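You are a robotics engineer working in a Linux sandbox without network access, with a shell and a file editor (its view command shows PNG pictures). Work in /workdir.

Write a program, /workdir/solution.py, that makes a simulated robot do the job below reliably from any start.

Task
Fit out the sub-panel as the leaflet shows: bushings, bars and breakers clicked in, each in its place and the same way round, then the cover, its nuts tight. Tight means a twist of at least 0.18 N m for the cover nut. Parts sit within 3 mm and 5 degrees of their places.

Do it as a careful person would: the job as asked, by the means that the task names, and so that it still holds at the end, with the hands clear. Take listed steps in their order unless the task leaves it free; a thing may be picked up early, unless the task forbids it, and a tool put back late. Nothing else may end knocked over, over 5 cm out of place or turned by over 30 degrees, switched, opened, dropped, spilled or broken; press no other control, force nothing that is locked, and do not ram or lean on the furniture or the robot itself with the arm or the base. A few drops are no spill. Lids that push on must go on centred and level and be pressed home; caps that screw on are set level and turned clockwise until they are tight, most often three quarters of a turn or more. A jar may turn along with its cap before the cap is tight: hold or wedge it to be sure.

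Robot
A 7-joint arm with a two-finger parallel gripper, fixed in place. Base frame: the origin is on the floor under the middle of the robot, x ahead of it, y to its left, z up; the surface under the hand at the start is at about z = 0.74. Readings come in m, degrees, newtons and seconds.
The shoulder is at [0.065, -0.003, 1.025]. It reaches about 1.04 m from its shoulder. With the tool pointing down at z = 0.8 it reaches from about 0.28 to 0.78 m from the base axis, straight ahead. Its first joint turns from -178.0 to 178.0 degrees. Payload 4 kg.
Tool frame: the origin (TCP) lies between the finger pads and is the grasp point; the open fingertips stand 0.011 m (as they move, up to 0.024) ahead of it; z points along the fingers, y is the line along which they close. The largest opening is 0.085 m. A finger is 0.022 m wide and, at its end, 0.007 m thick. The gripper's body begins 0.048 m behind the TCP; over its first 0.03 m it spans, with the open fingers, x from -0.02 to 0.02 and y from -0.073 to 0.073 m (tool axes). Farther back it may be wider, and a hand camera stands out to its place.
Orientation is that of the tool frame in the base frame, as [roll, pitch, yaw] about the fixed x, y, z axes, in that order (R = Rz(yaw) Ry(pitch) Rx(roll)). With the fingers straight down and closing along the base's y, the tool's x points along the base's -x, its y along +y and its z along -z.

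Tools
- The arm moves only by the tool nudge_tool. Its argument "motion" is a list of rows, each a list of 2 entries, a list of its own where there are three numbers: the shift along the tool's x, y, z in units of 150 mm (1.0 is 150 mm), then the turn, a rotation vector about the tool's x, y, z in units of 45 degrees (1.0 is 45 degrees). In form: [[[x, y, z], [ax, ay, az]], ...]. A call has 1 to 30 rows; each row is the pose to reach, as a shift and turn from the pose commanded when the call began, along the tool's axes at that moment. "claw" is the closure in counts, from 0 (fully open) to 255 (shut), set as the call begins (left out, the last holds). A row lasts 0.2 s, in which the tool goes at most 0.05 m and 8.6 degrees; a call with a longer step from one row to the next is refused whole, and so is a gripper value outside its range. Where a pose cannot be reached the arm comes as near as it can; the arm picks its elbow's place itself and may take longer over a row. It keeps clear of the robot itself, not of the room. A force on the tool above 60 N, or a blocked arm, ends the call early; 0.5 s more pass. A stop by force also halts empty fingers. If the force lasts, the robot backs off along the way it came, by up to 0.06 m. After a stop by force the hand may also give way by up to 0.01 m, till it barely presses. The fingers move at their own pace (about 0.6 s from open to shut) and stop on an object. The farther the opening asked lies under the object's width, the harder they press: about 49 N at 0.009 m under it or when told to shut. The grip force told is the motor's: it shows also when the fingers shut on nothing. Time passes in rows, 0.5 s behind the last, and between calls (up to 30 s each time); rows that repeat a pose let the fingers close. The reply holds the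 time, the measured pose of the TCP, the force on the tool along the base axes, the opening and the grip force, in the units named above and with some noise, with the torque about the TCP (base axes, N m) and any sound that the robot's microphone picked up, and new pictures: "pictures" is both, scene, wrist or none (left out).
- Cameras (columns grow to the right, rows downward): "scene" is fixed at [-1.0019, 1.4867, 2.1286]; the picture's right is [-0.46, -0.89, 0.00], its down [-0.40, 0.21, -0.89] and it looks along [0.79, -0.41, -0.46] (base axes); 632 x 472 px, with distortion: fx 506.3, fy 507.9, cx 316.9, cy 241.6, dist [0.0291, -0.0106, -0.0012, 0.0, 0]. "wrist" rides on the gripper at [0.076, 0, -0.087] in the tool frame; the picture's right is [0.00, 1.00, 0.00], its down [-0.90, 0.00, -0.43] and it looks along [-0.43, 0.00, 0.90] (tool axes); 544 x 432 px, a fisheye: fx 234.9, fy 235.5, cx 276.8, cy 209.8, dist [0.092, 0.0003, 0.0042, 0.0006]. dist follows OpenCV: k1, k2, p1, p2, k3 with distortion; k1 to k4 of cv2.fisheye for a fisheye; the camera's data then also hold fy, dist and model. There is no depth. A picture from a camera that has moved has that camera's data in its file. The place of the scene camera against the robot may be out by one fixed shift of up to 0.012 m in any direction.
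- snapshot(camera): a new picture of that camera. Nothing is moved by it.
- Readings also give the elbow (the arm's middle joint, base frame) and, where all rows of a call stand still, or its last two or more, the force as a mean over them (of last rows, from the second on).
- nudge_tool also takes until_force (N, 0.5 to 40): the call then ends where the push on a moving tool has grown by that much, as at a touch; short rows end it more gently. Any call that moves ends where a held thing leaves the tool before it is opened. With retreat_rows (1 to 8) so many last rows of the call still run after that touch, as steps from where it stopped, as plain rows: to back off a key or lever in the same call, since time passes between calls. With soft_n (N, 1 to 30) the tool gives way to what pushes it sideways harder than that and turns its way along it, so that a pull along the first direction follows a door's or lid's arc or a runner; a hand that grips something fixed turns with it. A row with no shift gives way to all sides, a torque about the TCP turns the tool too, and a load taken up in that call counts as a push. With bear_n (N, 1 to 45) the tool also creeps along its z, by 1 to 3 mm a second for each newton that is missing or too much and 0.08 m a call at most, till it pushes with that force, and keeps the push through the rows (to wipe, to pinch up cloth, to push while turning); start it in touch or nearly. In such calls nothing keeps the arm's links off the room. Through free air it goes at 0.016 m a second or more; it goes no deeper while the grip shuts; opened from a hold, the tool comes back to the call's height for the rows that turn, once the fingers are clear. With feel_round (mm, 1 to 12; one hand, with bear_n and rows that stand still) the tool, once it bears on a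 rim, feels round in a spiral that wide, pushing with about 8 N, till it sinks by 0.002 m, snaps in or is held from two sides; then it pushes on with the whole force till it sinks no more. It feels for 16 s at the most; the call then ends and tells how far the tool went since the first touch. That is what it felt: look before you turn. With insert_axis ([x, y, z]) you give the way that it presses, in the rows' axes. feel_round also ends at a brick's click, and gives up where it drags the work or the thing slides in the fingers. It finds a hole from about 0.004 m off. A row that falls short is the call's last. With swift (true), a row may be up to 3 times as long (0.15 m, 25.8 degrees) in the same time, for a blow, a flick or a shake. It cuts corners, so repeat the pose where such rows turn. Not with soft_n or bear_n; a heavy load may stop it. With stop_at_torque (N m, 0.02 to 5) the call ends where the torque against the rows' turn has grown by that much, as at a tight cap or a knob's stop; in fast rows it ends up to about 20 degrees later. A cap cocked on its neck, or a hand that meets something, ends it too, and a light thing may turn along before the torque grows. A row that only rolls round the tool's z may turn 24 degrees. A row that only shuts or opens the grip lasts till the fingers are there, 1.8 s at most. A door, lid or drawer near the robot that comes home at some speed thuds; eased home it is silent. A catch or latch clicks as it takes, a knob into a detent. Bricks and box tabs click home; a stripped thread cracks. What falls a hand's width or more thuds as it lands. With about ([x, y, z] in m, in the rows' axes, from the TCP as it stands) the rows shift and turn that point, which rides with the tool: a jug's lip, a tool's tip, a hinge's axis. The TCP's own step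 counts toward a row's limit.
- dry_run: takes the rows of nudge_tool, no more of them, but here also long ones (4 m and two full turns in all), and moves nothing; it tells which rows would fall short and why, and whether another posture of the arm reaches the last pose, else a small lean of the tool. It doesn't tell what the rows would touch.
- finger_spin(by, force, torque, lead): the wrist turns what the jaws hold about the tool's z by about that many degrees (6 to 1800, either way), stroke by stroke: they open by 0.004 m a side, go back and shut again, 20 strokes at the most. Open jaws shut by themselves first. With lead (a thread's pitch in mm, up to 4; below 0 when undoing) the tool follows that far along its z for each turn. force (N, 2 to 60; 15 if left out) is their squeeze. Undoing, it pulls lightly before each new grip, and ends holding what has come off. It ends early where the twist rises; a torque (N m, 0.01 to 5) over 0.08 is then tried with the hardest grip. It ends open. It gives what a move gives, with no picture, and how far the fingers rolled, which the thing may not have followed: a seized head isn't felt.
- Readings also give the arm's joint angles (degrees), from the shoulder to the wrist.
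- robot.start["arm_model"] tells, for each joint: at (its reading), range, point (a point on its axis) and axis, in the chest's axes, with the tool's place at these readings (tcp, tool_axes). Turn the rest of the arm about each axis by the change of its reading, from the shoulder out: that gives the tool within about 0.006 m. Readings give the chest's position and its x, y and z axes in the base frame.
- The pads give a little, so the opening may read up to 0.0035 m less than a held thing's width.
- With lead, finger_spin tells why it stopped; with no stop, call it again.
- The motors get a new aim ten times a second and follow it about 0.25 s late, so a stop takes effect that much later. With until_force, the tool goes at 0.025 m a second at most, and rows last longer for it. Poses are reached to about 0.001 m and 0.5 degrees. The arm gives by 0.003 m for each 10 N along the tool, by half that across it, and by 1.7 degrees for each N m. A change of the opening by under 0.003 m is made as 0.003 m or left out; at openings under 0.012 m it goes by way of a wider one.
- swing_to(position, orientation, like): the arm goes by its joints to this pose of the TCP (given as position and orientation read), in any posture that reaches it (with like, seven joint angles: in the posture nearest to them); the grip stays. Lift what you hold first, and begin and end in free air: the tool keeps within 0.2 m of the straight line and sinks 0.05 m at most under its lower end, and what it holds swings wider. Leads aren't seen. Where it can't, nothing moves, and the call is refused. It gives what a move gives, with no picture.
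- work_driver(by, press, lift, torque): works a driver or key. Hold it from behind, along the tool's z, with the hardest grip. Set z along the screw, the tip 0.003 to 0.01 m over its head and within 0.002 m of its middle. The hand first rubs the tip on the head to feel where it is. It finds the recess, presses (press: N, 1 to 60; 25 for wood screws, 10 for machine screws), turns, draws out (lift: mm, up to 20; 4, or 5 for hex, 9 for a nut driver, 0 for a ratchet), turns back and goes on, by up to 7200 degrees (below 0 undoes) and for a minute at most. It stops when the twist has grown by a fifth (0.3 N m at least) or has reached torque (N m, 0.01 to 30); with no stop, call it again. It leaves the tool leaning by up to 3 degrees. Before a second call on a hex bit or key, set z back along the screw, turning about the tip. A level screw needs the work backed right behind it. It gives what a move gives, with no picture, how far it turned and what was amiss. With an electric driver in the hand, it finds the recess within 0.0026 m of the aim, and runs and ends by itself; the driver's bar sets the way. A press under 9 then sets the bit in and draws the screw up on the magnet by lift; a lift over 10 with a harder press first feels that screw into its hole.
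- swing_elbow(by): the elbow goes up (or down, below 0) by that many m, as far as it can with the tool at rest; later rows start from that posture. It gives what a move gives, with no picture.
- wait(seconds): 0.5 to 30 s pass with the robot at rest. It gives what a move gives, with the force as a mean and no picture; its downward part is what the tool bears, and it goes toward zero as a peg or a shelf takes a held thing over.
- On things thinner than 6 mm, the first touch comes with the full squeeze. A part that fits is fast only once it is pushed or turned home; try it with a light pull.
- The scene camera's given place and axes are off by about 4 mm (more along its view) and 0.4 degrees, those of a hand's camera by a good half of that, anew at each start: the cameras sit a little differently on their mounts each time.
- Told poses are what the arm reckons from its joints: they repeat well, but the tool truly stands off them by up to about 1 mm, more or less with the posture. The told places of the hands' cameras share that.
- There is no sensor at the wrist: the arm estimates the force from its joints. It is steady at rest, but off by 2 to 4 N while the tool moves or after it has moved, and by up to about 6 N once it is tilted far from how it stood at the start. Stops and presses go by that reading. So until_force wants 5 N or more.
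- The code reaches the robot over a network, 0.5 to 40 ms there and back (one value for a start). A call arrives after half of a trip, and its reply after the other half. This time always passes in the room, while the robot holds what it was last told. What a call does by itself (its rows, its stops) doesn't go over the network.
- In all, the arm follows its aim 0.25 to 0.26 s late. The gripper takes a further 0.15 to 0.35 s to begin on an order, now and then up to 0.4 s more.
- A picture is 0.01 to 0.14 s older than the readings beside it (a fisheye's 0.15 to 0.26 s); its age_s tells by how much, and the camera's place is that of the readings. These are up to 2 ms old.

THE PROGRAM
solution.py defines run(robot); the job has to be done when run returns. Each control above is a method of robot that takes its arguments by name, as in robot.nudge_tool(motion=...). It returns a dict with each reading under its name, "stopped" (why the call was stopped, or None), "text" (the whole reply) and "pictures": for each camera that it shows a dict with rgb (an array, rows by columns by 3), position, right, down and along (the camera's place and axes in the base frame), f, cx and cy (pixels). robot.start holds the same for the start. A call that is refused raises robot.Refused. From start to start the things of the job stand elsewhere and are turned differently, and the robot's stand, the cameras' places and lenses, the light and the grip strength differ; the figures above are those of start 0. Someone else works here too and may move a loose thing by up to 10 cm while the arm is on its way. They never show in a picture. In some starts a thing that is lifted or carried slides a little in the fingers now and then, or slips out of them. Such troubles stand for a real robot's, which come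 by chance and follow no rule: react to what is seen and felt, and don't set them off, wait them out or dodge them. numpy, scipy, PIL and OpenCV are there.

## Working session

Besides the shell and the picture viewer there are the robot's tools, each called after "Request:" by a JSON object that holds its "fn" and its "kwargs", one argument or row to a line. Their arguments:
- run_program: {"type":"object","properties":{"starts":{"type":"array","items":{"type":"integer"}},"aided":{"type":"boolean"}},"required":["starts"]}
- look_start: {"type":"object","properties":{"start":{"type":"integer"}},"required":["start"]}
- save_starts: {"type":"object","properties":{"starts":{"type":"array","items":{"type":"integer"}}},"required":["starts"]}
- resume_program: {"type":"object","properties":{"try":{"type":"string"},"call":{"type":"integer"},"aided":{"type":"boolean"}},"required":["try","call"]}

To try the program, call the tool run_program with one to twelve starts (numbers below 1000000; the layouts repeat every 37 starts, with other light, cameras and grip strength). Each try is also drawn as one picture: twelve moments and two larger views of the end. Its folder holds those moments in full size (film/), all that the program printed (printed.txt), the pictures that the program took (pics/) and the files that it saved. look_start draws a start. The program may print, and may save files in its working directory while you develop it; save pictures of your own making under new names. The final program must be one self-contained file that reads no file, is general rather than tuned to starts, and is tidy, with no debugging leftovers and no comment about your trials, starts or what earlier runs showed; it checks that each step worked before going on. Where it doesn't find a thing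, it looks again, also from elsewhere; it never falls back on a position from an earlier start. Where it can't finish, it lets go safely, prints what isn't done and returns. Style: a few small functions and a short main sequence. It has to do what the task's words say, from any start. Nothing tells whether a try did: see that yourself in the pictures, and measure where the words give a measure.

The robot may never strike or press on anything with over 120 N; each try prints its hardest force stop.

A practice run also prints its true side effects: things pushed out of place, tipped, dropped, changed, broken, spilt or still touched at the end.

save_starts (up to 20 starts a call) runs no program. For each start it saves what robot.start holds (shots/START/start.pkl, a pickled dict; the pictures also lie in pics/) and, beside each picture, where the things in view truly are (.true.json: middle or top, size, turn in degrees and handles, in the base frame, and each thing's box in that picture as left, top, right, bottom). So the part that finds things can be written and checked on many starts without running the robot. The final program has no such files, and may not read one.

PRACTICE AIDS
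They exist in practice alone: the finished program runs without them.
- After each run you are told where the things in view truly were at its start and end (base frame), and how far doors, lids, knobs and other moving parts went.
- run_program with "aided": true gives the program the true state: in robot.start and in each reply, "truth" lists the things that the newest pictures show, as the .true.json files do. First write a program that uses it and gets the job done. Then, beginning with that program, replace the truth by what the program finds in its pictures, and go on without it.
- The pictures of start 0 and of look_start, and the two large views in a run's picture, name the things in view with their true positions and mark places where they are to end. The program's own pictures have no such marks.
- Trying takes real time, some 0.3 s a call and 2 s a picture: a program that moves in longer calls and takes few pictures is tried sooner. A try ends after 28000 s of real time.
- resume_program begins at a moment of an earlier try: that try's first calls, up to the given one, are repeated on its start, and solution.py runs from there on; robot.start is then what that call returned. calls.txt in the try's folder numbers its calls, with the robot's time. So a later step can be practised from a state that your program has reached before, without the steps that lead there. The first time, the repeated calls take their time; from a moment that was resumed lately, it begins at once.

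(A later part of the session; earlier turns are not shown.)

```bash
cd /workdir && cat src/z_job.py
```

```text
# ---------------------------------------------------------------- the job

# The leaflet's steps: what goes where, in millimetres in the can's frame, and what makes it fast.
STEPS = (
    [("bushing", (x, SOCKET_Y, 12), press_home) for x in SOCKET_X]
    + [("ground bar", (HOLDER_X, HOLDER_Y, 30), press_home), ("neutral bar", (-HOLDER_X, HOLDER_Y, 30), press_home)]
    + [("double breaker", (SLOT_X[:2].mean(), 0, 12), press_home)]
    + [(f"{kind} breaker", (x, 0, 12), press_home)
       for kind, x in zip(("lighting", "arc fault", "outlet", "lighting", "outlet", "arc fault"), SLOT_X[2:])]
    + [("cover", (0, 0, 70), check_cover)]
    + [("nut", (x, y, 72), tighten) for x, y in STUDS])


def clear_around(work, thing):
    """Move the nearest neighbour of a thing out of the way; true if there was one that could be moved."""
    for other in sorted(work.loose(), key=lambda other: norm(other.centre - thing.centre)):
        near = norm(other.centre - thing.centre) < 0.12 and work.in_can(other) == work.in_can(thing)
        if near and other is not thing and other.kind != "cover" and other in work.things and (other := work.inspect(other)):
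            terrain = work.terrain(other)
            terrain.reserved = thing.centre
            move = Move(other, None, terrain)
            note(" park", other.kind, move.cost)  #dbg
            if np.isfinite(move.cost) and take(work, other, move):
                put_down(work, move.put @ inverse(move.grasp))
                return True
    return False


def rescue(work, thing):
    """Get a thing out of a tight spot: with whatever grasp there is room for, or else by dragging."""
    pinch = Pinch(thing, work.terrain(thing))
    note(" pinch", pinch.cost, getattr(pinch, "width", 0))  #dbg
    if not np.isfinite(pinch.cost):
        drag(work, thing)
    elif take(work, thing, pinch):
        set_aside(work)


def bring(work, kind, seat):
    """Bring a part one move nearer to its seat."""
    thing = work.inspect(work.find(kind))
    if not thing:
        return
    can = on_bench(work.can.pose)
    move = Move(thing, can @ seat, work.terrain(thing))
    note(" move", kind, "call", work.arm.calls, "t", work.arm.reading["t"], "cost", move.cost, move.last, "w", move.width * 1000, "tilt", 180 - lean(move.take), 180 - lean(move.put), move.play * 1000, move.put[:3, 3] * 1000)  #dbg
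    if not np.isfinite(move.cost):
        if not clear_around(work, thing):
            rescue(work, thing)
    elif not take(work, thing, move):
        if gap(thing.pose, can @ seat)[0] > 0.008:
            raise Trouble(f"the {kind} is stuck")
        work.seat(thing, seat, kind != "nut")
    elif move.last:
        insert(work, inverse(can) @ move.put @ inverse(move.grasp))
    else:
        put_down(work, move.put @ inverse(move.grasp))


def advance(work, kind, place, fasten):
    """Do the next thing that a step needs; true once its part is fast in its seat."""
    seat = shift(*np.divide(place, 1000))
    thing = next((thing for thing, other in work.fitted.items() if gap(other, seat)[0] < 0.001), None)
    if not thing:
        bring(work, kind, seat)
    elif not thing.fast:
        fasten(work, thing)
        thing.fast = True
    return bool(thing)


def recover(work, trouble=None):
    """After a mishap: stop pushing, set down what the hand still holds, and lift the hand clear."""
    arm = work.arm
    arm.stay(4)
    if arm.force[2] > 8:
        ease(arm)
    if work.held and arm.opening < work.width - 0.005:
        note("  lost", work.held.kind, arm.pose[:3, 3] * 1000)  #dbg
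        work.held.pose = arm.pose @ inverse(work.grasp)
        work.lose(work.held)
        work.held = None
    if not work.held:
        arm.grip(max(arm.opening + 0.008, 0.02))
    if isinstance(trouble, FellShort):
        work.stand_back()
    work.rise()
    if isinstance(trouble, CanMoved):
        work.find_can()
    if work.held:
        set_aside(work)


def persist(work, tries, action, *arguments):
    """Repeat an action till it is done, recovering from mishaps on the way."""
    trouble, troubles = None, Counter()
    for _ in range(tries):
        try:
            if trouble:
                recover(work, trouble)
                trouble = None
            if action(work, *arguments):
                return
        except Trouble as error:
            note(f"TROUBLE call {work.arm.calls}: {error}")  #dbg
            trouble = error
            troubles[str(error)] += 1
            if troubles[str(error)] > 6:
                break
    raise trouble or Trouble("too many moves were needed")


def withdraw(work):
    """Empty the hand and take it well clear of the work."""
    for _ in range(3):
        with suppress(Trouble):
            recover(work)
            return work.arm.follow([within_reach(shift(z=0.08) @ work.arm.aim)])


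def run(robot):
    work, left = Workplace(robot), list(STEPS)
    try:
        if "RESUME" in globals(): left = resume(work)  #dbg
        if "RESUME" in globals(): work.survey, Workplace.survey = None, lambda work: True  #dbg
        persist(work, 3, Workplace.survey)
        while left:
            if "QUICK" in globals() and len(left) == 4: left = [max(left, key=lambda s: norm(carry(work.can.pose, np.divide([s[1]], 1000))[0, :2]))]  #dbg
            keep(work, STEPS.index(left[0]))  #dbg
            persist(work, 30, advance, *left[0])
            left.pop(0)
        note("DONE call", work.arm.calls, "t", work.arm.reading["t"])  #dbg
    except Trouble as trouble:
        print(f"Stopped: {trouble}. Not done: {', '.join(kind for kind, _, _ in left)}.")
    withdraw(work)
def keep(work, step):  #dbg
    import pickle  #dbg
    note("STEP", step, "call", work.arm.calls, "t", work.arm.reading["t"])  #dbg
    pickle.dump((View.mount, [(t.kind, t.pose, work.fitted.get(t)) for t in work.things], work.bench, work.arm.calls), open(f"state{step}.pkl", "wb"))  #dbg
def resume(work):  #dbg
    import pickle  #dbg
    View.mount, things, work.bench, work.arm.calls = pickle.load(open(RESUME[0], "rb"))  #dbg
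    work.things = [Thing(k, p) for k, p, _ in things]  #dbg
    work.can = work.things[0]  #dbg
    work.fitted = {t: s for t, (_, _, s) in zip(work.things, things) if s is not None}  #dbg
    for t in work.fitted: t.fast = True  #dbg
    return STEPS[RESUME[1]:]  #dbg
```

```bash
cd /workdir && cat src/a_geom.py src/b_shapes.py src/c_vision.py
```

```text
"""Fit out the sub-panel: bushings, bars, breakers, cover and cover nuts.

Every thing has a simple solid model. Its pose comes from fitting that model to pictures of the hand camera.
Grasps are planned against a height map of the bench; a part that lies on its side, or cannot be reached the
right way, is first set down on a free spot and taken anew. Lengths are metres and angles degrees; only the
drawings of the shapes are in millimetres. A pose is a 4 x 4 matrix.
"""
import functools
import itertools
from collections import Counter
from contextlib import suppress

import cv2
import numpy as np
from scipy import ndimage
from scipy.spatial.transform import Rotation

BENCH_Z = 0.74
SHOULDER = np.array([0.06, 0.0, 1.025])
X, Y, Z = np.eye(3)
RANDOM = np.random.default_rng(0)


class Trouble(Exception):
    """A step did not work."""


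class FellShort(Trouble):
    """The arm could not take a pose in free air."""


class CanMoved(Trouble):
    """The can is not where it was."""


def note(*words): print(*[np.round(w, 2).tolist() if isinstance(w, (np.ndarray, float, np.floating)) else w for w in words], file=open("log.txt", "a"))  #dbg
def off(a, b): return "%s %s" % (((a - b)[:3, 3] * 1000).round(1), rotation_of(a @ inverse(b)).round(1))  #dbg
# ---------------------------------------------------------------- poses

def shift(x=0.0, y=0.0, z=0.0):
    pose = np.eye(4)
    pose[:3, 3] = x, y, z
    return pose


def turn(axis, degrees=1.0):
    pose = np.eye(4)
    pose[:3, :3] = Rotation.from_rotvec(np.multiply(axis, degrees), degrees=True).as_matrix()
    return pose


def inverse(pose):
    return np.linalg.inv(pose)


def carry(pose, points):
    """Points of a frame (or of each of many frames) in the outer frame."""
    return points @ np.swapaxes(pose[..., :3, :3], -1, -2) + pose[..., None, :3, 3]


def rotation_of(pose):
    return Rotation.from_matrix(pose[..., :3, :3]).as_rotvec(degrees=True)


def norm(vectors):
    return np.sqrt(np.einsum("...k,...k", vectors, vectors))


def largest(vectors):
    return np.maximum(np.maximum(vectors[..., 0], vectors[..., 1]), vectors[..., 2])


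def unit(vectors):
    return vectors / (norm(vectors)[..., None] + 1e-12)


def heading(degrees):
    return turn(Z, degrees)[:3, 0]


def gap(a, b):
    """Distance and angle between two poses."""
    return norm(a[:3, 3] - b[:3, 3]), norm(rotation_of(inverse(a) @ b))


def lean(pose):
    """Angle between a pose's z and the vertical."""
    return np.degrees(np.arccos(np.clip(pose[..., 2, 2], -1, 1)))


def lattice(*axes):
    return np.stack(np.meshgrid(*axes, indexing="ij"), -1).reshape(-1, len(axes))


def spread(low, high, step):
    return np.linspace(low, high, int(np.ceil((high - low) / step - 1e-6)) + 1)


# ---------------------------------------------------------------- shapes

# Mean and spread of each paint: log brightness, red minus green, green minus blue (see colour_features).
PAINTS = {
    "bench": ((0.00, 0.168, 0.25), (0.25, 0.03, 0.04)),
    "wood": ((0.22, 0.13, 0.235), (0.28, 0.03, 0.04)),
    "rim": ((0.05, 0.20, 0.24), (0.40, 0.035, 0.04)),
    "black": ((-0.90, 0.04, 0.04), (0.30, 0.06, 0.07)),
    "grey": ((0.05, -0.01, 0.00), (0.30, 0.04, 0.05)),
    "shaded": ((-0.45, -0.02, 0.00), (0.45, 0.04, 0.05)),
    "white": ((0.35, 0.02, 0.04), (0.35, 0.04, 0.05)),
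    "pale": ((0.15, 0.01, 0.03), (0.40, 0.05, 0.06)),
    "brass": ((0.05, 0.21, 0.50), (0.40, 0.11, 0.10)),
    "copper": ((-0.10, 0.45, 0.26), (0.50, 0.15, 0.07)),
    "yellow": ((0.00, 0.27, 0.73), (0.40, 0.08, 0.15)),
    "dark": ((-0.85, 0.04, 0.05), (0.35, 0.08, 0.12)),
    "blue": ((-0.30, -0.29, -0.57), (0.35, 0.09, 0.15)),
    "green": ((-0.35, -0.52, 0.48), (0.35, 0.17, 0.10)),
    "red": ((-0.30, 1.00, 0.01), (0.40, 0.28, 0.07)),
}
PAINT = {name: index for index, name in enumerate(PAINTS)}
PAINT_MEAN, PAINT_SPREAD = np.array(list(PAINTS.values()), np.float32).transpose(1, 0, 2)


def box(paint, x, y, z, axis=-1):
    """A block; each extent is a (low, high) pair or a half size."""
    return PAINT[paint], axis, [np.sort(e) if np.ndim(e) else (-e, e) for e in (x, y, z)]


def around(middle, half):
    return middle - half, middle + half


def rod(paint, x, y, radius, z):
    """A cylinder along z."""
    return box(paint, around(x, radius), around(y, radius), z, axis=2)


class Shape:
    """A solid made of blocks and cylinders."""

    def __init__(self, *solids):
        self.solids = solids
        self.paint = np.array([s[0] for s in solids])
        self.axis = np.array([s[1] for s in solids])
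        self.low, self.high = np.array([s[2] for s in solids], float).transpose(2, 0, 1) / 1000
        self.middle, self.half = (self.low + self.high) / 2, (self.high - self.low) / 2
        self.radial = (self.axis[:, None] >= 0) & (self.axis[:, None] != np.arange(3))
        self.corners = lattice(*zip(self.low.min(0), self.high.max(0)))
        self.centre = self.corners.mean(0)
        self.radius = norm(self.corners[0] - self.centre)

    def shifted(self, offset):
        return [(paint, axis, extents + 1000 * offset[:, None]) for paint, axis, extents in self.solids]

    def cast(self, origins, rays):
        """For each ray: the distance to the solid that it meets (or inf), that solid (or -1) and its face."""
        rays = np.where(abs(rays) < 1e-6, 1e-6, rays).astype(np.float32)
        origins = np.broadcast_to(origins, rays.shape).astype(np.float32)
        depth, solid, face = np.full(len(rays), np.inf), np.full(len(rays), -1), np.zeros(len(rays), int)
        for index, (middle, half, radial) in enumerate(zip(self.middle, self.half, self.radial)):
            offset = middle.astype(np.float32) - origins
            mid, reach = offset / rays, half.astype(np.float32) / abs(rays)
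            enter, leave = mid - reach, mid + reach
            at = np.flatnonzero(largest(enter) <= -largest(-leave))
            enter, leave = enter[at], leave[at]
            if radial.any():
                ray, off = rays[at][:, radial], offset[at][:, radial]
                square = (ray * ray).sum(1)
                nearest = (ray * off).sum(1) / square
                inside = half[radial][0] ** 2 - ((off - ray * nearest[:, None]) ** 2).sum(1)
                chord = np.sign(inside) * np.sqrt(abs(inside) / square)
                enter[:, radial], leave[:, radial] = (nearest - chord)[:, None], (nearest + chord)[:, None]
            first = largest(enter)
            hit = (first <= -largest(-leave)) & (first > 0) & (first < depth[at])
            depth[at[hit]], solid[at[hit]], face[at[hit]] = first[hit], index, enter[hit].argmax(1)
        return depth, solid, face

    def distances(self, points):
        """Signed distances of points from each solid."""
        offset = abs(points[..., None, :] - self.middle)
        over = np.where(self.radial, norm(offset * self.radial)[..., None], offset) - self.half
        outside = np.maximum(over, 0) * np.where(self.radial, np.sqrt(0.5), 1)
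        return norm(outside) + np.minimum(largest(over), 0)

    def distance(self, points):
        return self.distances(points).min(-1)

    @functools.cache
    def skin(self, step):
        """Points all over the surface."""
        points = []
        for low, high, middle, half, radial in zip(self.low, self.high, self.middle, self.half, self.radial):
            offset = lattice(*[spread(a, b, step) for a, b in zip(low, high)]) - middle
            offset = offset[(abs(offset) > half - 1e-9).any(1)]
            if radial.any():
                offset[:, radial] = unit(offset[:, radial]) * abs(offset[:, radial]).max(1, keepdims=True)
            points.append(offset + middle)
        points = np.concatenate(points)
        return points[self.distance(points) > -1e-4]

    @functools.cache
    def creases(self):
        """Points on the edges, each with the edge's direction."""
        step, edges = max(0.002, self.radius / 40), []
        for middle, half, axis in zip(self.middle, self.half, self.axis):
            for k in range(3) if axis < 0 else [axis]:
                along, u, v = np.roll(np.eye(3), -k, 0)
                if axis < 0:
                    places = spread(-half[k], half[k], step)[1:-1]
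                    edges += [(middle + t * along + half * (a * u + b * v), along)
                              for t in places for a in (-1, 1) for b in (-1, 1)]
                else:
                    count = max(6, int(2 * np.pi * (half @ u) / step))
                    edges += [(middle + half * (end * along + np.cos(a) * u + np.sin(a) * v), np.cos(a) * v - np.sin(a) * u)
                              for a in np.arange(count) * 2 * np.pi / count for end in (-1, 1)]
        edges = np.array(edges)
        return edges[self.distance(edges[:, 0]) > -1e-4]

    def edges(self, eye):
        """The creases and, as seen from the eye, the outlines of the cylinders."""
        edges = []
        for middle, half, axis, radial in zip(self.middle, self.half, self.axis, self.radial):
            if axis >= 0 and half[axis] > 0.0015:
                along, toward = np.eye(3)[axis], (eye - middle) * radial
                facing = min(half[radial][0] / norm(toward), 1)
                side = np.cross(along, unit(toward)) * np.sqrt(1 - facing ** 2)
                edges += [(middle + t * along + half * (facing * unit(toward) + sign * side), along)
                          for t in spread(-half[axis], half[axis], 0.0015)[1:-1] for sign in (-1, 1)]
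        return np.concatenate([self.creases(), np.reshape(edges, (-1, 2, 3))])


def breaker(paint, toggle, poles=1, extra=()):
    half = 12.5 * poles - 0.4
    screws = [rod("brass", 25 * k - 12.5 * (poles - 1), 29, 4, (53.5, 55)) for k in range(poles)]
    holes = [box("dark", around(25 * k - 12.5 * (poles - 1), 4), (37, 37.6), (37, 44)) for k in range(poles)]
    return Shape(box(paint, half, 37.5, (10, 53.5)), box(paint, half, 21, (53.5, 70)), box(paint, half - 2.5, 25, (0, 10)),
                 box(toggle, half - 4.2, (-7.5, -1), (70, 79)), box("white", 10, (-19.5, -11), (70, 70.1)),
                 *screws, *holes, *extra)


def bar(paint, screw):
    places = np.linspace(-30, 30, 6)
    return Shape(box(paint, 37.5, 6, (0, 19.6)), *[rod(screw, x, 0, 3, (19.6, 21.2)) for x in places],
                 *[box("dark", around(x, 1.9), 6.1, around(12.6, 1.9), axis=1) for x in places])


def frame(paint, x, y, wall, z):
    """Four walls inside the given outline."""
    (left, right), (front, back) = x, y
    return [box(paint, x, (front, front + wall), z), box(paint, x, (back - wall, back), z),
            box(paint, (left, left + wall), y, z), box(paint, (right - wall, right), y, z)]


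def board(*fittings):
    return Shape(box("wood", 135, 150, (0, 6)), *frame("rim", (-135, 135), (-150, 150), 6, (0, 12)), *fittings)


SLOT_X = 25.4 * (np.arange(8) - 3.5)
SOCKET_X, SOCKET_Y = (-60, 0, 60), -77
HOLDER_X, HOLDER_Y = 48, 68
STUDS = [(x, y) for x in (-108, 108) for y in (-93, 93)]

SHAPES = {
    "can": Shape(
        box("shaded", 125, 110, (0, 2)), *frame("shaded", (-125, 125), (-110, 110), 2.8, (0, 70)),
        *[box("grey", (x * 96 / 108, x * 124 / 108), (y * 81 / 93, y * 109 / 93), (67, 70)) for x, y in STUDS],
        *[rod("pale", x, y, 2.9, (70, 82.5)) for x, y in STUDS],
        box("black", 105.3, 26, (0, 12)), box("black", 105.3, (-46.3, -26), (0, 21.5)), box("black", 105.3, (26, 42.3), (0, 21.5)),
        *[box("black", around(x, 2.6), 26, (0, 21.5)) for x in 25.4 * np.arange(-4, 5)],
        *[box("copper", around(x, 5.1), 18.1, (12, 12.4)) for x in SLOT_X],
        *[rod("grey", x, SOCKET_Y, 15, (0, 22)) for x in SOCKET_X],
        *[rod("black", x, SOCKET_Y, 10.5, (22, 22.1)) for x in SOCKET_X],
        *[solid for paint, x in (("white", -HOLDER_X), ("green", HOLDER_X)) for solid in (
            box(paint, around(x, 41), around(HOLDER_Y, 9.4), (0, 30)),
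            *frame(paint, around(x, 41), around(HOLDER_Y, 9.4), 2.7, (30, 36)))]),
    "cover": Shape(
        box("grey", 125, (23.5, 110), (0, 2)), box("grey", 125, (-110, -23.5), (0, 2)),
        box("grey", (-125, -103.3), 23.5, (0, 2)), box("grey", (103.3, 125), 23.5, (0, 2)),
        box("black", 30, around(-45, 4.8), (2, 22)), box("black", 30, around(45, 4.8), (2, 22)),
        box("white", (-30, 70), (64.7, 94.7), (2, 2.1)), rod("yellow", -64, 69, 10, (2, 2.1)),
        *[rod("black", x, y, 4, (2, 2.1)) for x, y in STUDS]),
    "bushing": Shape(rod("blue", 0, 0, 11.7, (13, 34.3)), rod("blue", 0, 0, 14.3, (9, 13)), rod("blue", 0, 0, 9.7, (1, 9)),
                     rod("black", 0, 0, 6.8, (34.3, 34.4))),
    "ground bar": bar("brass", "green"),
    "neutral bar": bar("pale", "pale"),
    "double breaker": breaker("black", "yellow", poles=2),
    "lighting breaker": breaker("black", "blue"),
    "outlet breaker": breaker("pale", "red"),
    "arc fault breaker": breaker("pale", "dark", extra=[box("green", 6, (8, 17), (70, 72))]),
    "nut": Shape(rod("black", 0, 0, 12.5, (5, 15)), rod("black", 0, 0, 7, (0, 5))),
    "parts board": board(
        *[box("wood", (-125, end), around(y, 5.5), (6, 15.5)) for y, end in ((127, 125), (62.5, 125), (19.6, 15), (-44.8, 15))],
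        *[rod("wood", x, -108.6, 16.6, (6, 15)) for x in (-80, 0, 80)]),
    "cover board": board(*[box("wood", around(x, 4.5), (-59, 125), (6, 18)) for x in (-70, 70)]),
    "leaflet": Shape(box("white", 210, (0, 297), (-3, 0)),
                     *[box("white", 208, (0.58 * z, 297 - 1.73 * z), (-z - 16, 16 - z)) for z in (19, 51, 83, 112)]),
}

ROUND = ("bushing", "nut")
TWINS = ("lighting breaker", "outlet breaker", "arc fault breaker")

# ---------------------------------------------------------------- pictures

BENCH_COLOUR = np.array([1.17, 1.0, 0.74])
TO_OPPONENT = np.array([[1 / 3, 1, 0], [1 / 3, -1, 1], [1 / 3, 0, -1]])


def colour_features(colour):
    """Log brightness and two hues from brightness, red minus green and green minus blue."""
    level = colour[..., :1] + np.float32(0.07)
    return np.concatenate([np.log(level), colour[..., 1:] / level], -1)


def likeness(features, paint):
    """How well colours suit a paint, from 0 to 1."""
    off = (features - PAINT_MEAN[paint]) / PAINT_SPREAD[paint]
    return (1 + np.einsum("...k,...k", off, off) / 8) ** -3


class View:
    """A picture of the hand camera. All views share the correction of the camera's mount."""
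    mount = np.eye(4)

    def __init__(self, picture, blind=()):
        self.rgb = np.ascontiguousarray(picture["rgb"], np.uint8)
        self.told = shift(*picture["position"])
        self.told[:3, :3] = Rotation.from_matrix(np.transpose([picture[k] for k in ("right", "down", "along")])).as_matrix()
        self.focal = np.array([picture["f"], picture["fy"]])
        self.centre = np.array([picture["cx"], picture["cy"]])
        angles = np.linspace(0, 1.6, 801)
        self.lens = angles, angles * np.polyval([*picture["dist"][::-1], 1], angles ** 2)
        self.clear = np.zeros(self.rgb.shape[:2], np.uint8)
        cv2.circle(self.clear, self.centre.astype(int), int(1.11 * picture["f"]), 1, -1)
        self.clear[[0, -1]] = self.clear[:, [0, -1]] = 0
        for points in blind:
            cv2.fillConvexPoly(self.clear, cv2.convexHull(self.project(points).astype(np.int32)), 0)
        self.clear = cv2.erode(self.clear, np.ones((5, 5)))
        self.balance = self.balance_on_bench()

    @property
    def pose(self):
        return self.told @ View.mount

    @property
    def eye(self):
        return self.pose[:3, 3]

    def balance_on_bench(self):
        """The matrix that takes the picture's colours to those of a bench in standard light."""
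        colours = self.rgb[::4, ::4][self.clear[::4, ::4] > 0].astype(float)
        level, red, yellow = colour_features(colours @ TO_OPPONENT / 140).T
        tan = (abs(level) < 0.6) & (abs(red - 0.18) < 0.1) & (abs(yellow - 0.28) < 0.1)
        bench = np.median(colours[tan], 0) if tan.sum() > 100 else 140 * BENCH_COLOUR
        return ((BENCH_COLOUR / bench)[:, None] * TO_OPPONENT).astype(np.float32)

    def project(self, points):
        pose = self.pose
        local = (points - pose[:3, 3]) @ pose[:3, :3]
        aside = np.hypot(local[..., 0], local[..., 1]) + 1e-9
        bent = np.interp(np.arctan2(aside, local[..., 2]), *self.lens)
        return local[..., :2] * (bent / aside)[..., None] * self.focal + self.centre

    def rays(self, pixels):
        flat = (pixels - self.centre) / self.focal
        angle = np.interp(norm(flat), *self.lens[::-1])[..., None]
        return np.concatenate([unit(flat) * np.sin(angle), np.cos(angle)], -1) @ self.pose[:3, :3].T

    def shows(self, pixels):
        column, row = np.moveaxis(np.clip(pixels + 0.5, 0, np.array(self.clear.shape[::-1]) - 1).astype(int), -1, 0)
        return self.clear[row, column] > 0

    def colours(self, pixels):
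        """Brightness, red minus green and green minus blue at a table of pixels."""
        return cv2.remap(self.rgb, pixels.astype(np.float32), None, cv2.INTER_CUBIC) @ self.balance


class Thing:
    """A shape at a pose; flat if it rests squarely, fast once it is fixed in its seat."""

    def __init__(self, kind, pose, shape=None):
        self.kind, self.shape, self.pose = kind, shape or SHAPES[kind], pose
        self.flat = self.fast = False

    @property
    def centre(self):
        return carry(self.pose, self.shape.centre[None])[0]

    def cast(self, eye, rays):
        back = inverse(self.pose)
        return self.shape.cast(carry(back, eye[None]), rays @ back[:3, :3].T)


def backdrop(things, eye, rays):
    """Distance and paint of what the rays meet among the things, or else on the bench."""
    depth, paint = np.full(len(rays), np.inf), np.full(len(rays), PAINT["bench"])
    for thing in things:
        toward = thing.centre - eye
        near = np.flatnonzero(toward @ toward - np.maximum(rays @ toward, 0) ** 2 < thing.shape.radius ** 2)
        if len(near):
            distance, solid, _ = thing.cast(eye, rays[near])
            nearer = distance < depth[near]
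            depth[near[nearer]], paint[near[nearer]] = distance[nearer], thing.shape.paint[solid[nearer]]
    return depth, paint


# ---------------------------------------------------------------- fitting a shape to edges

def visible_edges(thing, view, others):
    """Edge points that the view should show: their places, pixels, normals, and the paints on their two sides."""
    eye = view.eye
    edges = thing.shape.edges(carry(inverse(thing.pose), eye[None])[0])
    points = carry(thing.pose, edges[:, 0])
    pixels = view.project(points)
    along = view.project(points + 0.001 * edges[:, 1] @ thing.pose[:3, :3].T) - pixels
    keep = view.shows(pixels) & (norm(along) * norm(points - eye) > 0.0003 * view.focal[0])
    points, pixels, normals = points[keep], pixels[keep], unit(along[keep])[:, ::-1] * (1, -1)
    rays = view.rays(np.concatenate([pixels + side * normals for side in (-1.2, -0.1, 0.1, 1.2)]))
    depth, solid, face = (a.reshape(4, -1) for a in thing.cast(eye, rays))
    other_depth, other_paint = (a.reshape(4, -1) for a in backdrop(others, eye, rays))
    paint = np.where((solid >= 0) & (depth < other_depth + 0.003), thing.shape.paint[solid], other_paint)
    distance = norm(points - eye)
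    keep = (depth[1:3].max(0) > distance - 0.001) & (other_depth[1:3].min(0) > distance - 0.003)
    keep &= (paint[1] != paint[2]) | (face[1] != face[2]) | (depth[1:3].max(0) > distance + 0.002)
    return points[keep], pixels[keep], normals[keep], paint[[0, 3]][:, keep]


def edge_clues(thing, view, others, reach):
    """For each visible edge point: its place, how its pixel moves with it, and where the picture has such edges."""
    points, pixels, normals, paints = visible_edges(thing, view, others)
    if len(points) < 5:
        return None
    offsets = np.arange(-reach - 2, reach + 2.1, 0.5)
    across = pixels[:, None] + offsets[:, None] * normals[:, None]
    along = normals[:, None, ::-1] * (0.7, -0.7)
    colours = (view.colours(across + along) + view.colours(across - along)) / 2
    features = colour_features(colours)
    change = norm((colours[:, 4:-2] - colours[:, 2:-4]) * (1, 0.8, 0.8))
    left, centre, right = change[:, :-2], change[:, 1:-1], change[:, 2:]
    peak = (centre >= left) & (centre > right) & view.shows(across[:, 4:-4])
    places = offsets[4:-4] + 0.25 * (right - left) / np.maximum(2 * centre - left - right, 1e-6)
    contrast = centre / (colours[:, 4:-4, 0] + 0.25)
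    suits = (0.1 + likeness(features[:, :-8], paints[0, :, None])) * (0.1 + likeness(features[:, 8:], paints[1, :, None]))
    strength = peak * suits * contrast ** 2 / (contrast ** 2 + 0.1 ** 2)
    best = np.argsort(-strength, 1)[:, :3]
    slopes = np.einsum("knj,nj->nk", view.project(points + 1e-4 * np.eye(3)[:, None]) - pixels, normals) / 1e-4
    return points, slopes, np.take_along_axis(places * peak, best, 1), np.take_along_axis(strength, best, 1)


def twist_rates(points, slopes, pose):
    """How pixels move as their points follow a shift and turn along the axes of a pose."""
    return np.hstack([slopes @ pose[:3, :3], np.radians(np.cross(points - pose[:3, 3], slopes)) @ pose[:3, :3]])


def twist(step):
    return shift(*step[:3]) @ turn(step[3:])


def settle(rates, places, strengths, blurs, slack):
    """The step that brings most edge points onto edges, as the tolerance shrinks, and each point's match."""
    step = np.zeros(rates.shape[1])
    for blur in blurs:
        weights = strengths * np.exp(-0.5 * ((places - (rates @ step)[:, None]) / blur) ** 2)
        total = weights.sum(1) + 0.08
        match = weights.sum(1) / total
        step = np.linalg.solve(rates.T @ (rates * match[:, None]) / (8 * blur ** 2) + np.diag(slack ** -2),
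                               rates.T @ ((weights * places).sum(1) / total) / (8 * blur ** 2))
    return step, match


def fit(thing, views, others=(), reaches=(8, 4, 2), slack=(0.01, 0.01, 0.01, 10, 10, 10), axes=np.eye(4)):
    """Move the thing until its edges lie on those of the pictures; gives the share of edges that do."""
    share = 0.0
    for reach in reaches:
        clues = [c for c in (edge_clues(thing, view, others, reach) for view in views) if c]
        if not clues:
            break
        points, slopes, places, strengths = map(np.concatenate, zip(*clues))
        pivot = shift(*(thing.centre - axes[:3, 3])) @ axes
        step, match = settle(twist_rates(points, slopes, pivot), places, strengths,
                             np.geomspace(reach / 2, max(reach / 6, 0.5), 15), np.array(slack))
        thing.pose, share = pivot @ twist(step) @ inverse(pivot) @ thing.pose, match.mean()
    return share


def calibrate(can, views):
    """Fit the can and the camera's mount together."""
    slack = np.array([0.01, 0.01, 1e-6, 1e-3, 1e-3, 5, 0.003, 0.003, 0.003, 0.4, 0.4, 0.4])
    for reach in (8, 4, 2, 2):
        clues = [(view, *clue) for view in views if (clue := edge_clues(can, view, [], reach))]
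        rates = [np.hstack([twist_rates(points, slopes, can.pose), -twist_rates(points, slopes, view.pose)])
                 for view, points, slopes, _, _ in clues]
        places, strengths = (np.concatenate(column) for column in list(zip(*clues))[3:])
        step, match = settle(np.vstack(rates), places, strengths, np.geomspace(reach / 2, max(reach / 6, 0.5), 15), slack)
        can.pose, View.mount = can.pose @ twist(step[:6]), View.mount @ twist(step[6:])
    return match.mean()
```

```bash
cd /workdir && cat src/d_search.py src/e_arm.py
```

```text
# ---------------------------------------------------------------- finding things by their colours

FURNITURE = ["leaflet", "parts board", "cover board"]
SLIDING = (0.01, 0.01, 1e-6, 1e-3, 1e-3, 5)


def akin(kind, other):
    return kind == other or (kind in TWINS and other in TWINS)


def resting(kind, rotation):
    """The pose in which a shape so turned rests on the origin, with its middle above it."""
    shape = SHAPES[kind]
    x, y, _ = carry(rotation, shape.centre[None])[0]
    return shift(-x, -y, -carry(rotation, shape.skin(0.01))[:, 2].min()) @ rotation


@functools.cache
def ways_to_rest(kind, rare=False):
    """Upright first, then lying; and, if asked for, the ways that only a fall brings about."""
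    if kind == "leaflet":
        return [shift(y=-0.074) @ turn(X, 60)]
    lying = {"breaker": [turn(Y, 90), turn(Y, -90)], "bar": [turn(X, 90)], "bushing": [turn(Y, 97)]}
    fallen = {"breaker": [turn(X, 90), turn(X, -90)], "bushing": [turn(Y, 180)], "nut": [turn(Y, 90), turn(Y, 180)]}
    sort = kind.split()[-1]
    return [resting(kind, rotation) for rotation in [np.eye(4)] + lying.get(sort, []) + fallen.get(sort, []) * rare]


def from_above(thing, step):
    """Points of the thing's upper surface, and their paints."""
    corners = carry(thing.pose, thing.shape.corners)
    points = lattice(*[np.arange(a + step / 2, b, step) for a, b in zip(corners.min(0)[:2], corners.max(0))], [2.0])
    back = inverse(thing.pose)
    depth, solid, _ = thing.shape.cast(carry(back, points), np.tile(-back[:3, 2], (len(points), 1)))
    return points[solid >= 0] - depth[solid >= 0, None] * Z, thing.shape.paint[solid[solid >= 0]]


def remembered(method):
    def recall(self, *key):
        if (method, key) not in self.memory:
            self.memory[method, key] = method(self, *key)
        return self.memory[method, key]
    return recall


class Survey:
    """What some views show around a spot that the known things do not explain."""

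    def __init__(self, views, things, middle, reach, cell):
        self.views, self.things, self.cell, self.known, self.memory = views, things, cell, [], {}
        steps = np.arange(-reach, reach, cell)
        self.floor = lattice(middle[0] + steps, middle[1] + steps, [BENCH_Z + 0.003]).reshape(len(steps), -1, 3)
        for view in views:
            height, width = view.clear.shape
            pixels = lattice(np.arange(0, height, 2.0), np.arange(0, width, 2.0))[:, ::-1]
            features = colour_features(cv2.pyrDown(view.rgb) @ view.balance)
            depth, paint = (a.reshape(features.shape[:2]) for a in backdrop(things, view.eye, view.rays(pixels)))
            depth = np.minimum(depth, 9) * view.clear[::2, ::2]
            self.known.append((features, depth.astype(np.float32), likeness(features, paint)))

    @remembered
    def sights(self, level):
        """For each view: where it shows the cells at that height, and whether it does."""
        points, sights = self.floor + level * self.cell * Z, []
        for view, (_, depth, _) in zip(self.views, self.known):
            pixels = (view.project(points) / 2).astype(np.float32)
            sights.append((pixels, cv2.remap(depth, pixels, None, cv2.INTER_NEAREST) > norm(points - view.eye) - 0.008))
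        return sights

    @remembered
    def gains(self, paint):
        return [likeness(features, paint) - explained for features, _, explained in self.known]

    @remembered
    def layer(self, paint, level):
        """How much the views speak for that paint in each cell at that height."""
        total, count = 0, 0.5
        for gain, (pixels, seen) in zip(self.gains(paint), self.sights(level)):
            total, count = total + seen * cv2.remap(gain, pixels, None, cv2.INTER_LINEAR), count + seen
        return (total / count).astype(np.float32)

    def scores(self, kind, rest):
        """Turns of a shape that rests so, and how well it suits each cell at each turn."""
        points, paints = from_above(Thing(kind, rest), self.cell / 3)
        groups, group = np.unique(np.c_[paints, np.round(points[:, 2] / self.cell)], axis=0, return_inverse=True)
        half = int(norm(points[:, :2]).max() / self.cell) + 3
        yaws = [0] if kind in ROUND and lean(rest) < 1 else spread(0, 360, np.degrees(1.5 / half))[1:]
        scores = np.zeros((len(yaws), *self.floor.shape[:2]), np.float32)
        for score, yaw in zip(scores, yaws):
            kernels = np.zeros((len(groups), 2 * half + 1, 2 * half + 1), np.float32)
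            np.add.at(kernels, (group, *np.round(carry(turn(Z, yaw), points)[:, :2].T / self.cell + half).astype(int)), 1)
            rings = ndimage.maximum_filter(kernels > 0, (1, 5, 5)) & ~kernels.any(0)
            for (paint, level), kernel in zip(groups.astype(int), kernels / len(points) - 0.8 * rings / rings.sum()):
                score += cv2.filter2D(self.layer(paint, level), -1, kernel, borderType=cv2.BORDER_CONSTANT)
            if kind in FURNITURE:
                score *= unit(self.floor[..., :2]) @ heading(yaw + 90)[:2] > 0.4
        return yaws, scores

    def guesses(self, kind, rest, count):
        """A shape that rests so at its likeliest places, there in its likeliest turns."""
        yaws, scores = self.scores(kind, rest)
        best, found = scores.max(0) * (norm(self.floor[..., :2]) < (1.2 if kind == "leaflet" else 1.05)), []
        peaks = (scores == ndimage.maximum_filter(scores, (len(yaws) // 4 | 1, 5, 5), mode="wrap"))
        for _ in range(count):
            cell = np.unravel_index(best.argmax(), best.shape)
            near = norm(self.floor - self.floor[cell]) < 0.5 * SHAPES[kind].radius
            for k, i, j in np.argwhere(peaks & near & (scores > max(0.75 * best[cell], 0.06 if kind in FURNITURE else 0.3)))[:8]:
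                found.append(Thing(kind, shift(*self.floor[i, j]) @ turn(Z, yaws[k]) @ rest))
            best[near] = peaks[:, near] = 0
        return found

    def tumbled(self, kind, count):
        """A shape in the poses that suit the colours best, turned any way at all but touching what is under it."""
        shape, terrain = SHAPES[kind], Terrain(self.things)
        skin = shape.skin(shape.radius / 12)
        paints = shape.paint[shape.distances(skin).argmin(-1)]
        weights = np.where(paints >= PAINT["yellow"], 3.0, 1.0)
        chosen = RANDOM.choice(len(skin), 160, p=weights / weights.sum())
        halo = skin + 2 * max(self.cell, 0.005) * unit(skin - shape.centre)
        halo = RANDOM.choice(halo[shape.distance(halo) > self.cell], 60)
        points = np.vstack([0.85 * (skin[chosen] - shape.centre), halo - shape.centre]).astype(np.float32)
        paints, paint = np.unique(np.r_[paints[chosen], [shape.paint[0]] * 60], return_inverse=True)
        levels, origin = range(int(0.125 / self.cell)), self.floor[0, 0]
        seen = np.stack([np.mean([shown for _, shown in self.sights(level)], 0) for level in levels], -1)
        volume = np.array([np.stack([self.layer(p, level) for level in levels], -1) * seen for p in paints])

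        def score(turns, places):
            offsets = points @ turns.inv().as_matrix().astype(np.float32)
            cells = np.moveaxis(((offsets + places[:, None]) / self.cell + 0.5).astype(int), -1, 0)
            values = volume.take(np.ravel_multi_index((paint, *cells), volume.shape, "clip"))
            outside = offsets[:, :160] / 0.85 + places[:, None] + origin
            misplaced = np.maximum(terrain.above(outside).min(1) - 0.006, 0) + np.maximum(BENCH_Z - outside[..., 2].min(1), 0)
            return values[:, :160].mean(1) - 0.5 * np.maximum(values[:, 160:], 0).mean(1) - 10 * misplaced

        filled = ndimage.uniform_filter(np.maximum(volume[paint[-1]], 0), max(int(0.5 * shape.radius / self.cell), 2))
        peaks = np.argwhere(filled == ndimage.maximum_filter(filled, int(0.7 * shape.radius / self.cell) | 1))
        places = np.repeat(peaks[np.argsort(-filled[tuple(peaks.T)])[:8]] * self.cell, 400, 0)
        turns = Rotation.random(len(places), random_state=RANDOM)
        scores = score(turns, places)
        for size in np.geomspace(0.5, 0.06, 40):
            tried = Rotation.from_rotvec(RANDOM.normal(0, size, places.shape)) * turns
            moved = places + RANDOM.normal(0, 0.4 * size * shape.radius, places.shape)
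            better = (new := score(tried, moved)) > scores
            turns[better], places[better], scores[better] = tried[better], moved[better], new[better]
        found, marks = [], []
        for index in np.argsort(-scores):
            thing = Thing(kind, shift(*(origin + places[index])) @ turn(turns[index].as_rotvec(degrees=True)) @ shift(*-shape.centre))
            mark = carry(thing.pose, shape.corners * ((0, 0, 1) if kind in ROUND else 1))
            if all(norm(mark - other).max() > 0.4 * shape.radius for other in marks):
                found, marks = found + [thing], marks + [mark]
            if len(found) == count:
                break
        return found


def evidence(thing, views, others):
    """How much better the colours are explained with the thing than without it, as a share of its own size."""
    total = size = 1e-9
    for view in views:
        corners = view.project(carry(thing.pose, thing.shape.corners))
        step = max(1, norm(np.ptp(corners, axis=0)) / 90)
        pixels = lattice(*[np.arange(a - 2, b + 3, step) for a, b in zip(corners.min(0), corners.max(0))])
        pixels = pixels[view.shows(pixels)]
        rays = view.rays(pixels)
        depth, solid, _ = thing.cast(view.eye, rays)
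        hit = np.flatnonzero(solid >= 0)
        if len(hit):
            other_depth, other_paint = backdrop(others, view.eye, rays[hit])
            features, paint = colour_features(view.colours(pixels[None, hit])[0]), thing.shape.paint[solid[hit]]
            area = (depth[hit] * step / view.focal[0]) ** 2 * (depth[hit] < other_depth + 0.003)
            total += area * np.where(paint >= PAINT["yellow"], 3, 1) @ (likeness(features, paint) - likeness(features, other_paint))
            size += area.sum()
    return total, size


def overlap(thing, other):
    """The share of a thing's surface that lies deep inside another."""
    if norm(thing.centre - other.centre) > thing.shape.radius + other.shape.radius:
        return 0.0
    points = carry(inverse(other.pose) @ thing.pose, thing.shape.skin(thing.shape.radius / 8))
    return np.mean(other.shape.distance(points) < -0.003)


def off_rest(thing):
    """By how many degrees a thing is tilted from the nearest way to rest."""
    up = thing.pose[2, :3]
    if thing.kind in ROUND:
        return min(abs(lean(thing.pose) - lean(rest)) for rest in ways_to_rest(thing.kind))
    return min(np.degrees(np.arccos(min(abs(up) @ abs(rest[2, :3]), 1))) for rest in ways_to_rest(thing.kind))


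def merit(thing, views, others, any_way):
    """How much speaks for a thing, after it is fitted once more; zero if too little does."""
    share = fit(thing, views, others, reaches=(3, 2), **freedom(thing))
    gain, size = evidence(thing, views, others)
    gain = size if thing.kind in FURNITURE else gain
    sound = share > 0.2 and gain > 0.15 * size and off_rest(thing) < (40 if thing.kind in ROUND else 25)
    sound |= any_way and share > 0.27 and gain > 0.06 * size
    return gain * share ** 2 if sound and all(overlap(thing, other) < 0.1 for other in others) else 0


def polished(guesses, views, others):
    """The best of some rough guesses at one thing, after it is fitted again and again from poses near by."""
    def worth(guess):
        share = fit(guess, views, others, reaches=(8, 5, 3, 2))
        return share ** 2 * evidence(guess, views, others)[0] * all(overlap(guess, other) < 0.1 for other in others)

    worths = {guess: worth(guess) for guess in guesses}
    for size, count in ((10, 5), (8, 2), (4, 1)):
        for best in sorted(worths, key=worths.get)[-count:]:
            flips = [turn(axis, 180) for axis in (X, Y, Z)] * (count < 5)
            for change in flips + [twist(RANDOM.normal(0, size, 6) * np.repeat((0.0003, 1), 3)) for _ in range(5)]:
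                guess = Thing(best.kind, best.pose @ shift(*best.shape.centre) @ change @ shift(*-best.shape.centre))
                worths[guess] = worth(guess)
    return max(worths, key=worths.get)


def freedom(thing):
    """The can and the boards can only slide on the bench."""
    return {"slack": SLIDING} if thing.kind == "can" or "board" in thing.kind else {}


def lay_flat(thing, views, others):
    """Take a thing to rest squarely on the bench or on a board, unless the pictures speak against that."""
    share = fit(thing, views, others, reaches=(2,))
    up = np.eye(3)[abs(thing.pose[2, :3]).argmax()] * np.sign(thing.pose[2, :3])
    if thing.kind in ROUND:
        rest = min(ways_to_rest(thing.kind, True), key=lambda rest: abs(lean(rest) - lean(thing.pose)))
        up = unit(thing.pose[2, :3] * (1, 1, 0)) * norm(rest[2, :2]) + Z * rest[2, 2]
    tilt = np.cross(thing.pose[:3, :3] @ unit(up), Z)
    flat = Thing(thing.kind, shift(*thing.centre) @ turn(unit(tilt), np.degrees(np.arcsin(norm(tilt)))) @ shift(*-thing.centre) @ thing.pose)
    lowest = carry(flat.pose, flat.shape.skin(0.01))[:, 2].min()
    rise = min(BENCH_Z + np.array([0, 0.006, 0.018 * (thing.kind == "cover")]) - lowest, key=abs)
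    flat.pose[2, 3] += rise
    allowance = 0.8 if norm(tilt) < max(0.06, 0.002 / thing.shape.radius) and thing.kind != "cover" else 0.93
    if norm(tilt) < 0.35 and abs(rise) < 0.005:
        if fit(flat, views, others, reaches=(3, 2), slack=(0.01, 0.01, 0.0002, 1e-3, 1e-3, 5)) > allowance * share:
            thing.pose, thing.flat = flat.pose, True


def identify(thing, views, others):
    """Among the kinds and ways round that have the same outline, take the one that the colours speak for."""
    flips = {"breaker": turn(Z, 180), "cover": turn(Z, 180), "bar": shift(z=0.0196) @ turn(X, 180)}
    if thing.kind.split()[-1] in flips and not ("bar" in thing.kind and lean(thing.pose) < 45):
        choices = [Thing(kind, pose) for kind in (TWINS if thing.kind in TWINS else [thing.kind])
                   for pose in (thing.pose, thing.pose @ flips[thing.kind.split()[-1]])]
        best = max(choices, key=lambda choice: evidence(choice, views, others)[0])
        thing.kind, thing.shape, thing.pose = best.kind, best.shape, best.pose


def discover(kinds, views, things, middle, reach, hints=(), fallen=None):
    """Such things of the listed kinds as the views show around a spot, besides the known ones.

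    Hints are likely poses. The kind named as fallen is also looked for in any pose at all, near the spot.
    """
    kinds, found = list(kinds), []
    survey = Survey(views, things, middle, reach, np.clip(min(SHAPES[k].radius for k in kinds) / 15, 0.005, 0.015))
    hints = [Thing(hint.kind, hint.pose.copy()) for hint in hints]
    guesses = hints + [guess for kind in dict.fromkeys(kinds) for rest in ways_to_rest(kind)
                       for guess in survey.guesses(kind, rest, len(kinds) + 3)]
    for guess in guesses:
        if freedom(guess):
            guess.pose[2, 3] = BENCH_Z
        fit(guess, views, things, reaches=(8, 5), **freedom(guess))
    if fallen:
        near = Survey(views, things, middle, min(reach, 0.25), np.clip(SHAPES[fallen].radius / 11, 0.004, 0.012))
        hints.append(polished(near.tumbled(fallen, 20) + [Thing(hint.kind, hint.pose) for hint in hints], views, things))
        guesses.append(hints[-1])
    merits = {guess: merit(guess, views, things, guess in hints) for guess in guesses}
    while any(merits.values()):
        best = max(merits, key=merits.get)
        found.append(best)
        kinds.remove(next(kind for kind in kinds if akin(kind, best.kind)))
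        merits = {guess: merit(guess, views, things + found, guess in hints) if norm(guess.centre - best.centre) < 2.5 * best.shape.radius else old
                  for guess, old in merits.items() if old and guess is not best and any(akin(kind, guess.kind) for kind in kinds)}
    for thing in found:
        identify(thing, views, [other for other in things + found if other is not thing])
    return found

# ---------------------------------------------------------------- arm and hand

UPPER_ARM, FOREARM, HAND = 0.4208, 0.3143, 0.3095
FULL_REACH = 0.722
OPEN = 0.085
DOWN = turn(Y, 180)
CAMERA = shift(0.076, 0, -0.087) @ turn(Y, -25.5) @ turn(Z, 90)


def wrist_of(tools):
    return tools[..., :3, 3] - HAND * tools[..., :3, 2] - SHOULDER


def joints_for(tools):
    """Joint angles for many tool poses, with the elbow up."""
    wrist = wrist_of(tools)
    span = norm(wrist)
    elbow = np.arccos(np.clip((span ** 2 - UPPER_ARM ** 2 - FOREARM ** 2) / (2 * UPPER_ARM * FOREARM), -1, 1))
    swing = np.arctan2(wrist[:, 1], wrist[:, 0])
    lift = np.arccos(wrist[:, 2] / span) - np.arctan2(FOREARM * np.sin(elbow), UPPER_ARM + FOREARM * np.cos(elbow))
    hand = Rotation.from_euler("ZY", np.c_[swing, lift + elbow]).inv().as_matrix() @ tools[:, :3, :3] * (-1, -1, 1)
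    return np.degrees(np.c_[swing, lift, 0 * lift, elbow, -np.arctan2(hand[:, 1, 2], hand[:, 0, 2]),
                            np.arccos(np.clip(hand[:, 2, 2], -1, 1)), -np.arctan2(hand[:, 2, 1], -hand[:, 2, 0])])


def tool_for(joints):
    swing, lift, _, elbow, roll, bend, spin = joints
    return (shift(*SHOULDER) @ turn(Z, swing) @ turn(Y, lift) @ shift(z=UPPER_ARM) @ turn(Y, elbow) @ shift(z=FOREARM)
            @ turn(Z, -roll) @ turn(Y, bend) @ shift(z=HAND) @ turn(Z, 180 - spin))


def reachable(tools):
    swing, _, _, elbow, roll, bend, spin = joints_for(tools).T
    return ((norm(wrist_of(tools)) < FULL_REACH) & (abs(swing) < 150) & (elbow < 138) & (abs(roll) < 110)
            & (bend > 14) & (bend < 112) & (abs(spin) < 152))


def tip_depth(opening):
    """How far the fingertips stand ahead of the tool's origin."""
    return np.sqrt(0.0575 ** 2 - (opening / 2 - 0.0057) ** 2) - 0.0332


def hand_blocks(opening):
    """The corners of convex blocks that enclose pads, fingers, palm, camera and wrist, in the tool frame."""
    half, tip = opening / 2, tip_depth(opening)
    rings = [(0.011, half, half + 0.0075, tip), (0.011, half, half + 0.009, tip - 0.018),
             (0.0135, half, half + 0.016, tip - 0.0375), (0.0195, half, half + 0.031, tip - 0.045),
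             (0.0195, 0.005, 0.062 + half * 0.3, -0.068), (0.0195, 0.005, 0.062 + half * 0.3, -0.095)]
    rings = [lattice((-x, x), (inner, outer), [z]) for x, inner, outer, z in rings]
    blocks = [np.vstack(pair) * (1, side, 1) for pair in itertools.pairwise(rings) for side in (-1, 1)]
    return blocks + [lattice((-0.032, 0.032), (-0.042, 0.042), (-0.063, -0.14)),
                     lattice((0.03, 0.095), (-0.025, 0.025), (-0.08, -0.13)),
                     lattice((-0.045, 0.045), (-0.045, 0.045), (-0.125, -0.36))]


def between(start, end, step=0.045, angle=8.0):
    """Poses on the straight way from one pose to another, without the first."""
    distance, degrees = gap(start, end)
    shares = spread(0, 1, 1 / max(distance / step, degrees / angle, 1))[1:]
    rotation = rotation_of(inverse(start) @ end)
    return [shift(*(s * (end - start)[:3, 3])) @ start @ turn(rotation, s) for s in shares]


def by_joints(start, end):
    """Poses on the way that the joints take from one pose to another, without the first."""
    first, last = joints_for(np.array([start, end]))
    for count in itertools.count(1):
        poses = [tool_for(first + (last - first) * k / count) for k in range(count + 1)]
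        if all(d < 0.04 and a < 7.5 for d, a in itertools.starmap(gap, itertools.pairwise(poses))):
            return poses[1:]


def within_reach(tool):
    """The pose, drawn toward the robot and set more upright as far as it has to be."""
    for _ in range(12):
        wrist = wrist_of(tool)
        excess = norm(wrist[:2]) - np.sqrt(FULL_REACH ** 2 - wrist[2] ** 2)
        tool = shift(*(-max(excess, 0) * unit(wrist[:2]))) @ tool
        too_bent = joints_for(tool[None])[0, 5] - 114
        if too_bent < 0.2:
            break
        tool = tool @ turn(unit(np.cross(tool[2, :3], Z)), min(too_bent, 8) / 2)
    return tool


class Arm:
    """The robot with its last reading, what it has heard, and an estimate of the pose that it was last told to take."""

    def __init__(self, robot):
        self.robot, self.reading, self.sounds = robot, robot.start, ""
        self.aim, self.trust = self.pose, 0
        self.calls = 0  #dbg

    @property
    def pose(self):
        pose = shift(*self.reading["position"])
        pose[:3, :3] = Rotation.from_euler("xyz", self.reading["orientation"], degrees=True).as_matrix()
        return pose

    @property
    def opening(self):
        return self.reading["width"]

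    @property
    def force(self):
        return np.array(self.reading.get("mean force", self.reading["force"]))

    def call(self, control, **arguments):
        try:
            self.reading = control(**arguments)
        except self.robot.Refused as refusal:
            raise Trouble(f"a call was refused ({refusal})") from None
        self.sounds += str(self.reading.get("heard", ""))
        self.calls += 1  #dbg
        if self.reading.get("heard") or self.reading["stopped"]: note("    !", self.calls, self.reading.get("heard", ""), (self.reading["stopped"] or "")[:70], self.reading["force"])  #dbg

    def send(self, poses, free=True, **options):
        """One call. Each move in free air ends with a small random miss, so many of them tell the aim better than one."""
        steps = inverse(self.aim) @ np.array(poses)
        rows = np.stack([steps[:, :3, 3] / 0.15, rotation_of(steps) / 45], 1)
        self.call(self.robot.nudge_tool, motion=rows.tolist(), **options)
        miss = inverse(poses[-1]) @ self.pose
        if self.reading["stopped"] or "bear_n" in options or (free and norm(miss[:3, 3]) > 0.0025):
            self.aim, self.trust = self.pose, 0
        elif abs(rows).max() > 1e-6:
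            self.trust = min(self.trust + free, 5)
            self.aim = poses[-1] @ twist(np.r_[miss[:3, 3], rotation_of(miss)] * free / max(self.trust, 1))
        if "left the tool" in (self.reading["stopped"] or ""):
            raise Trouble("a part slipped out of the fingers")

    def stay(self, rows=1, **options):
        self.send([self.aim] * rows, free=False, **options)

    def follow(self, poses, step=0.045, **options):
        """Go through poses in free air."""
        poses = [pose for pair in itertools.pairwise([self.aim] + poses) for pose in between(*pair, step)]
        for first in range(0, len(poses), 28):
            stretch = poses[first:first + 28]
            self.send(between(self.aim, stretch[0]) + stretch[1:], **options)
            if not self.reading["stopped"] and 0.004 < gap(self.pose, stretch[-1])[0] < 0.03:
                self.send(between(self.aim, stretch[-1]), **options)
            distance, degrees = gap(self.pose, stretch[-1])
            if self.reading["stopped"] or distance > 0.006 or degrees > 3:
                note("    short", round(distance, 4), round(degrees, 1), self.reading["joint angles"], joints_for(stretch[-1][None]).round())  #dbg
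                raise Trouble(self.reading["stopped"]) if self.reading["stopped"] else FellShort("the arm fell short")

    def sink(self, goal, up=Z):
        """Come down from above the goal, stopping at a touch; gives the way that is left."""
        for _ in range(3):
            height = max((self.aim - goal)[:3, 3] @ up, 0.001)
            way = [within_reach(shift(*(z * up)) @ goal) for z in spread(0, height, max(0.005, height / 25))[-2::-1]]
            self.send(between(self.aim, way[0]) + way[1:], until_force=9)
            left = (self.pose - goal)[:3, 3] @ up
            if not self.reading["stopped"] or left < 0.002 or left > height - 0.002:
                break
        return left

    def align(self, pose, points):
        """Nudge the hand until these points of its frame stand right above where that pose puts them."""
        for tries in range(14):
            if norm(carry(self.pose - pose, points)[:, :2]).max() < 0.00025 + 0.00004 * tries:
                break
            self.follow([shift(z=0.0005 * (tries % 2)) @ pose])

    def bear(self, newtons, rows, **options):
        """Push straight down with that force."""
        self.stay(rows, bear_n=newtons, insert_axis=(-self.aim[2, :3]).tolist(), **options)

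    def swing(self, pose):
        """Go to a pose with the elbow up."""
        self.call(self.robot.swing_to, position=pose[:3, 3].tolist(), like=joints_for(pose[None])[0].tolist(),
                  orientation=Rotation.from_matrix(pose[:3, :3]).as_euler("xyz", degrees=True).tolist())
        self.aim, self.trust = self.pose, 1

    def straighten(self):
        """Bring the elbow back up if it has strayed; gives how far it still stands to one side."""
        if abs(self.reading["joint angles"] - joints_for(self.pose[None])[0]).max() > 20:
            with suppress(Trouble):
                self.call(self.robot.swing_elbow, by=0.3)
                self.aim, self.trust = self.pose, 1
        return abs((self.reading["elbow"] - SHOULDER) @ unit(np.cross(Z, wrist_of(self.pose))))

    def grip(self, opening):
        self.stay(claw=int(np.clip(255 * (1 - opening / OPEN), 0, 255)))
```

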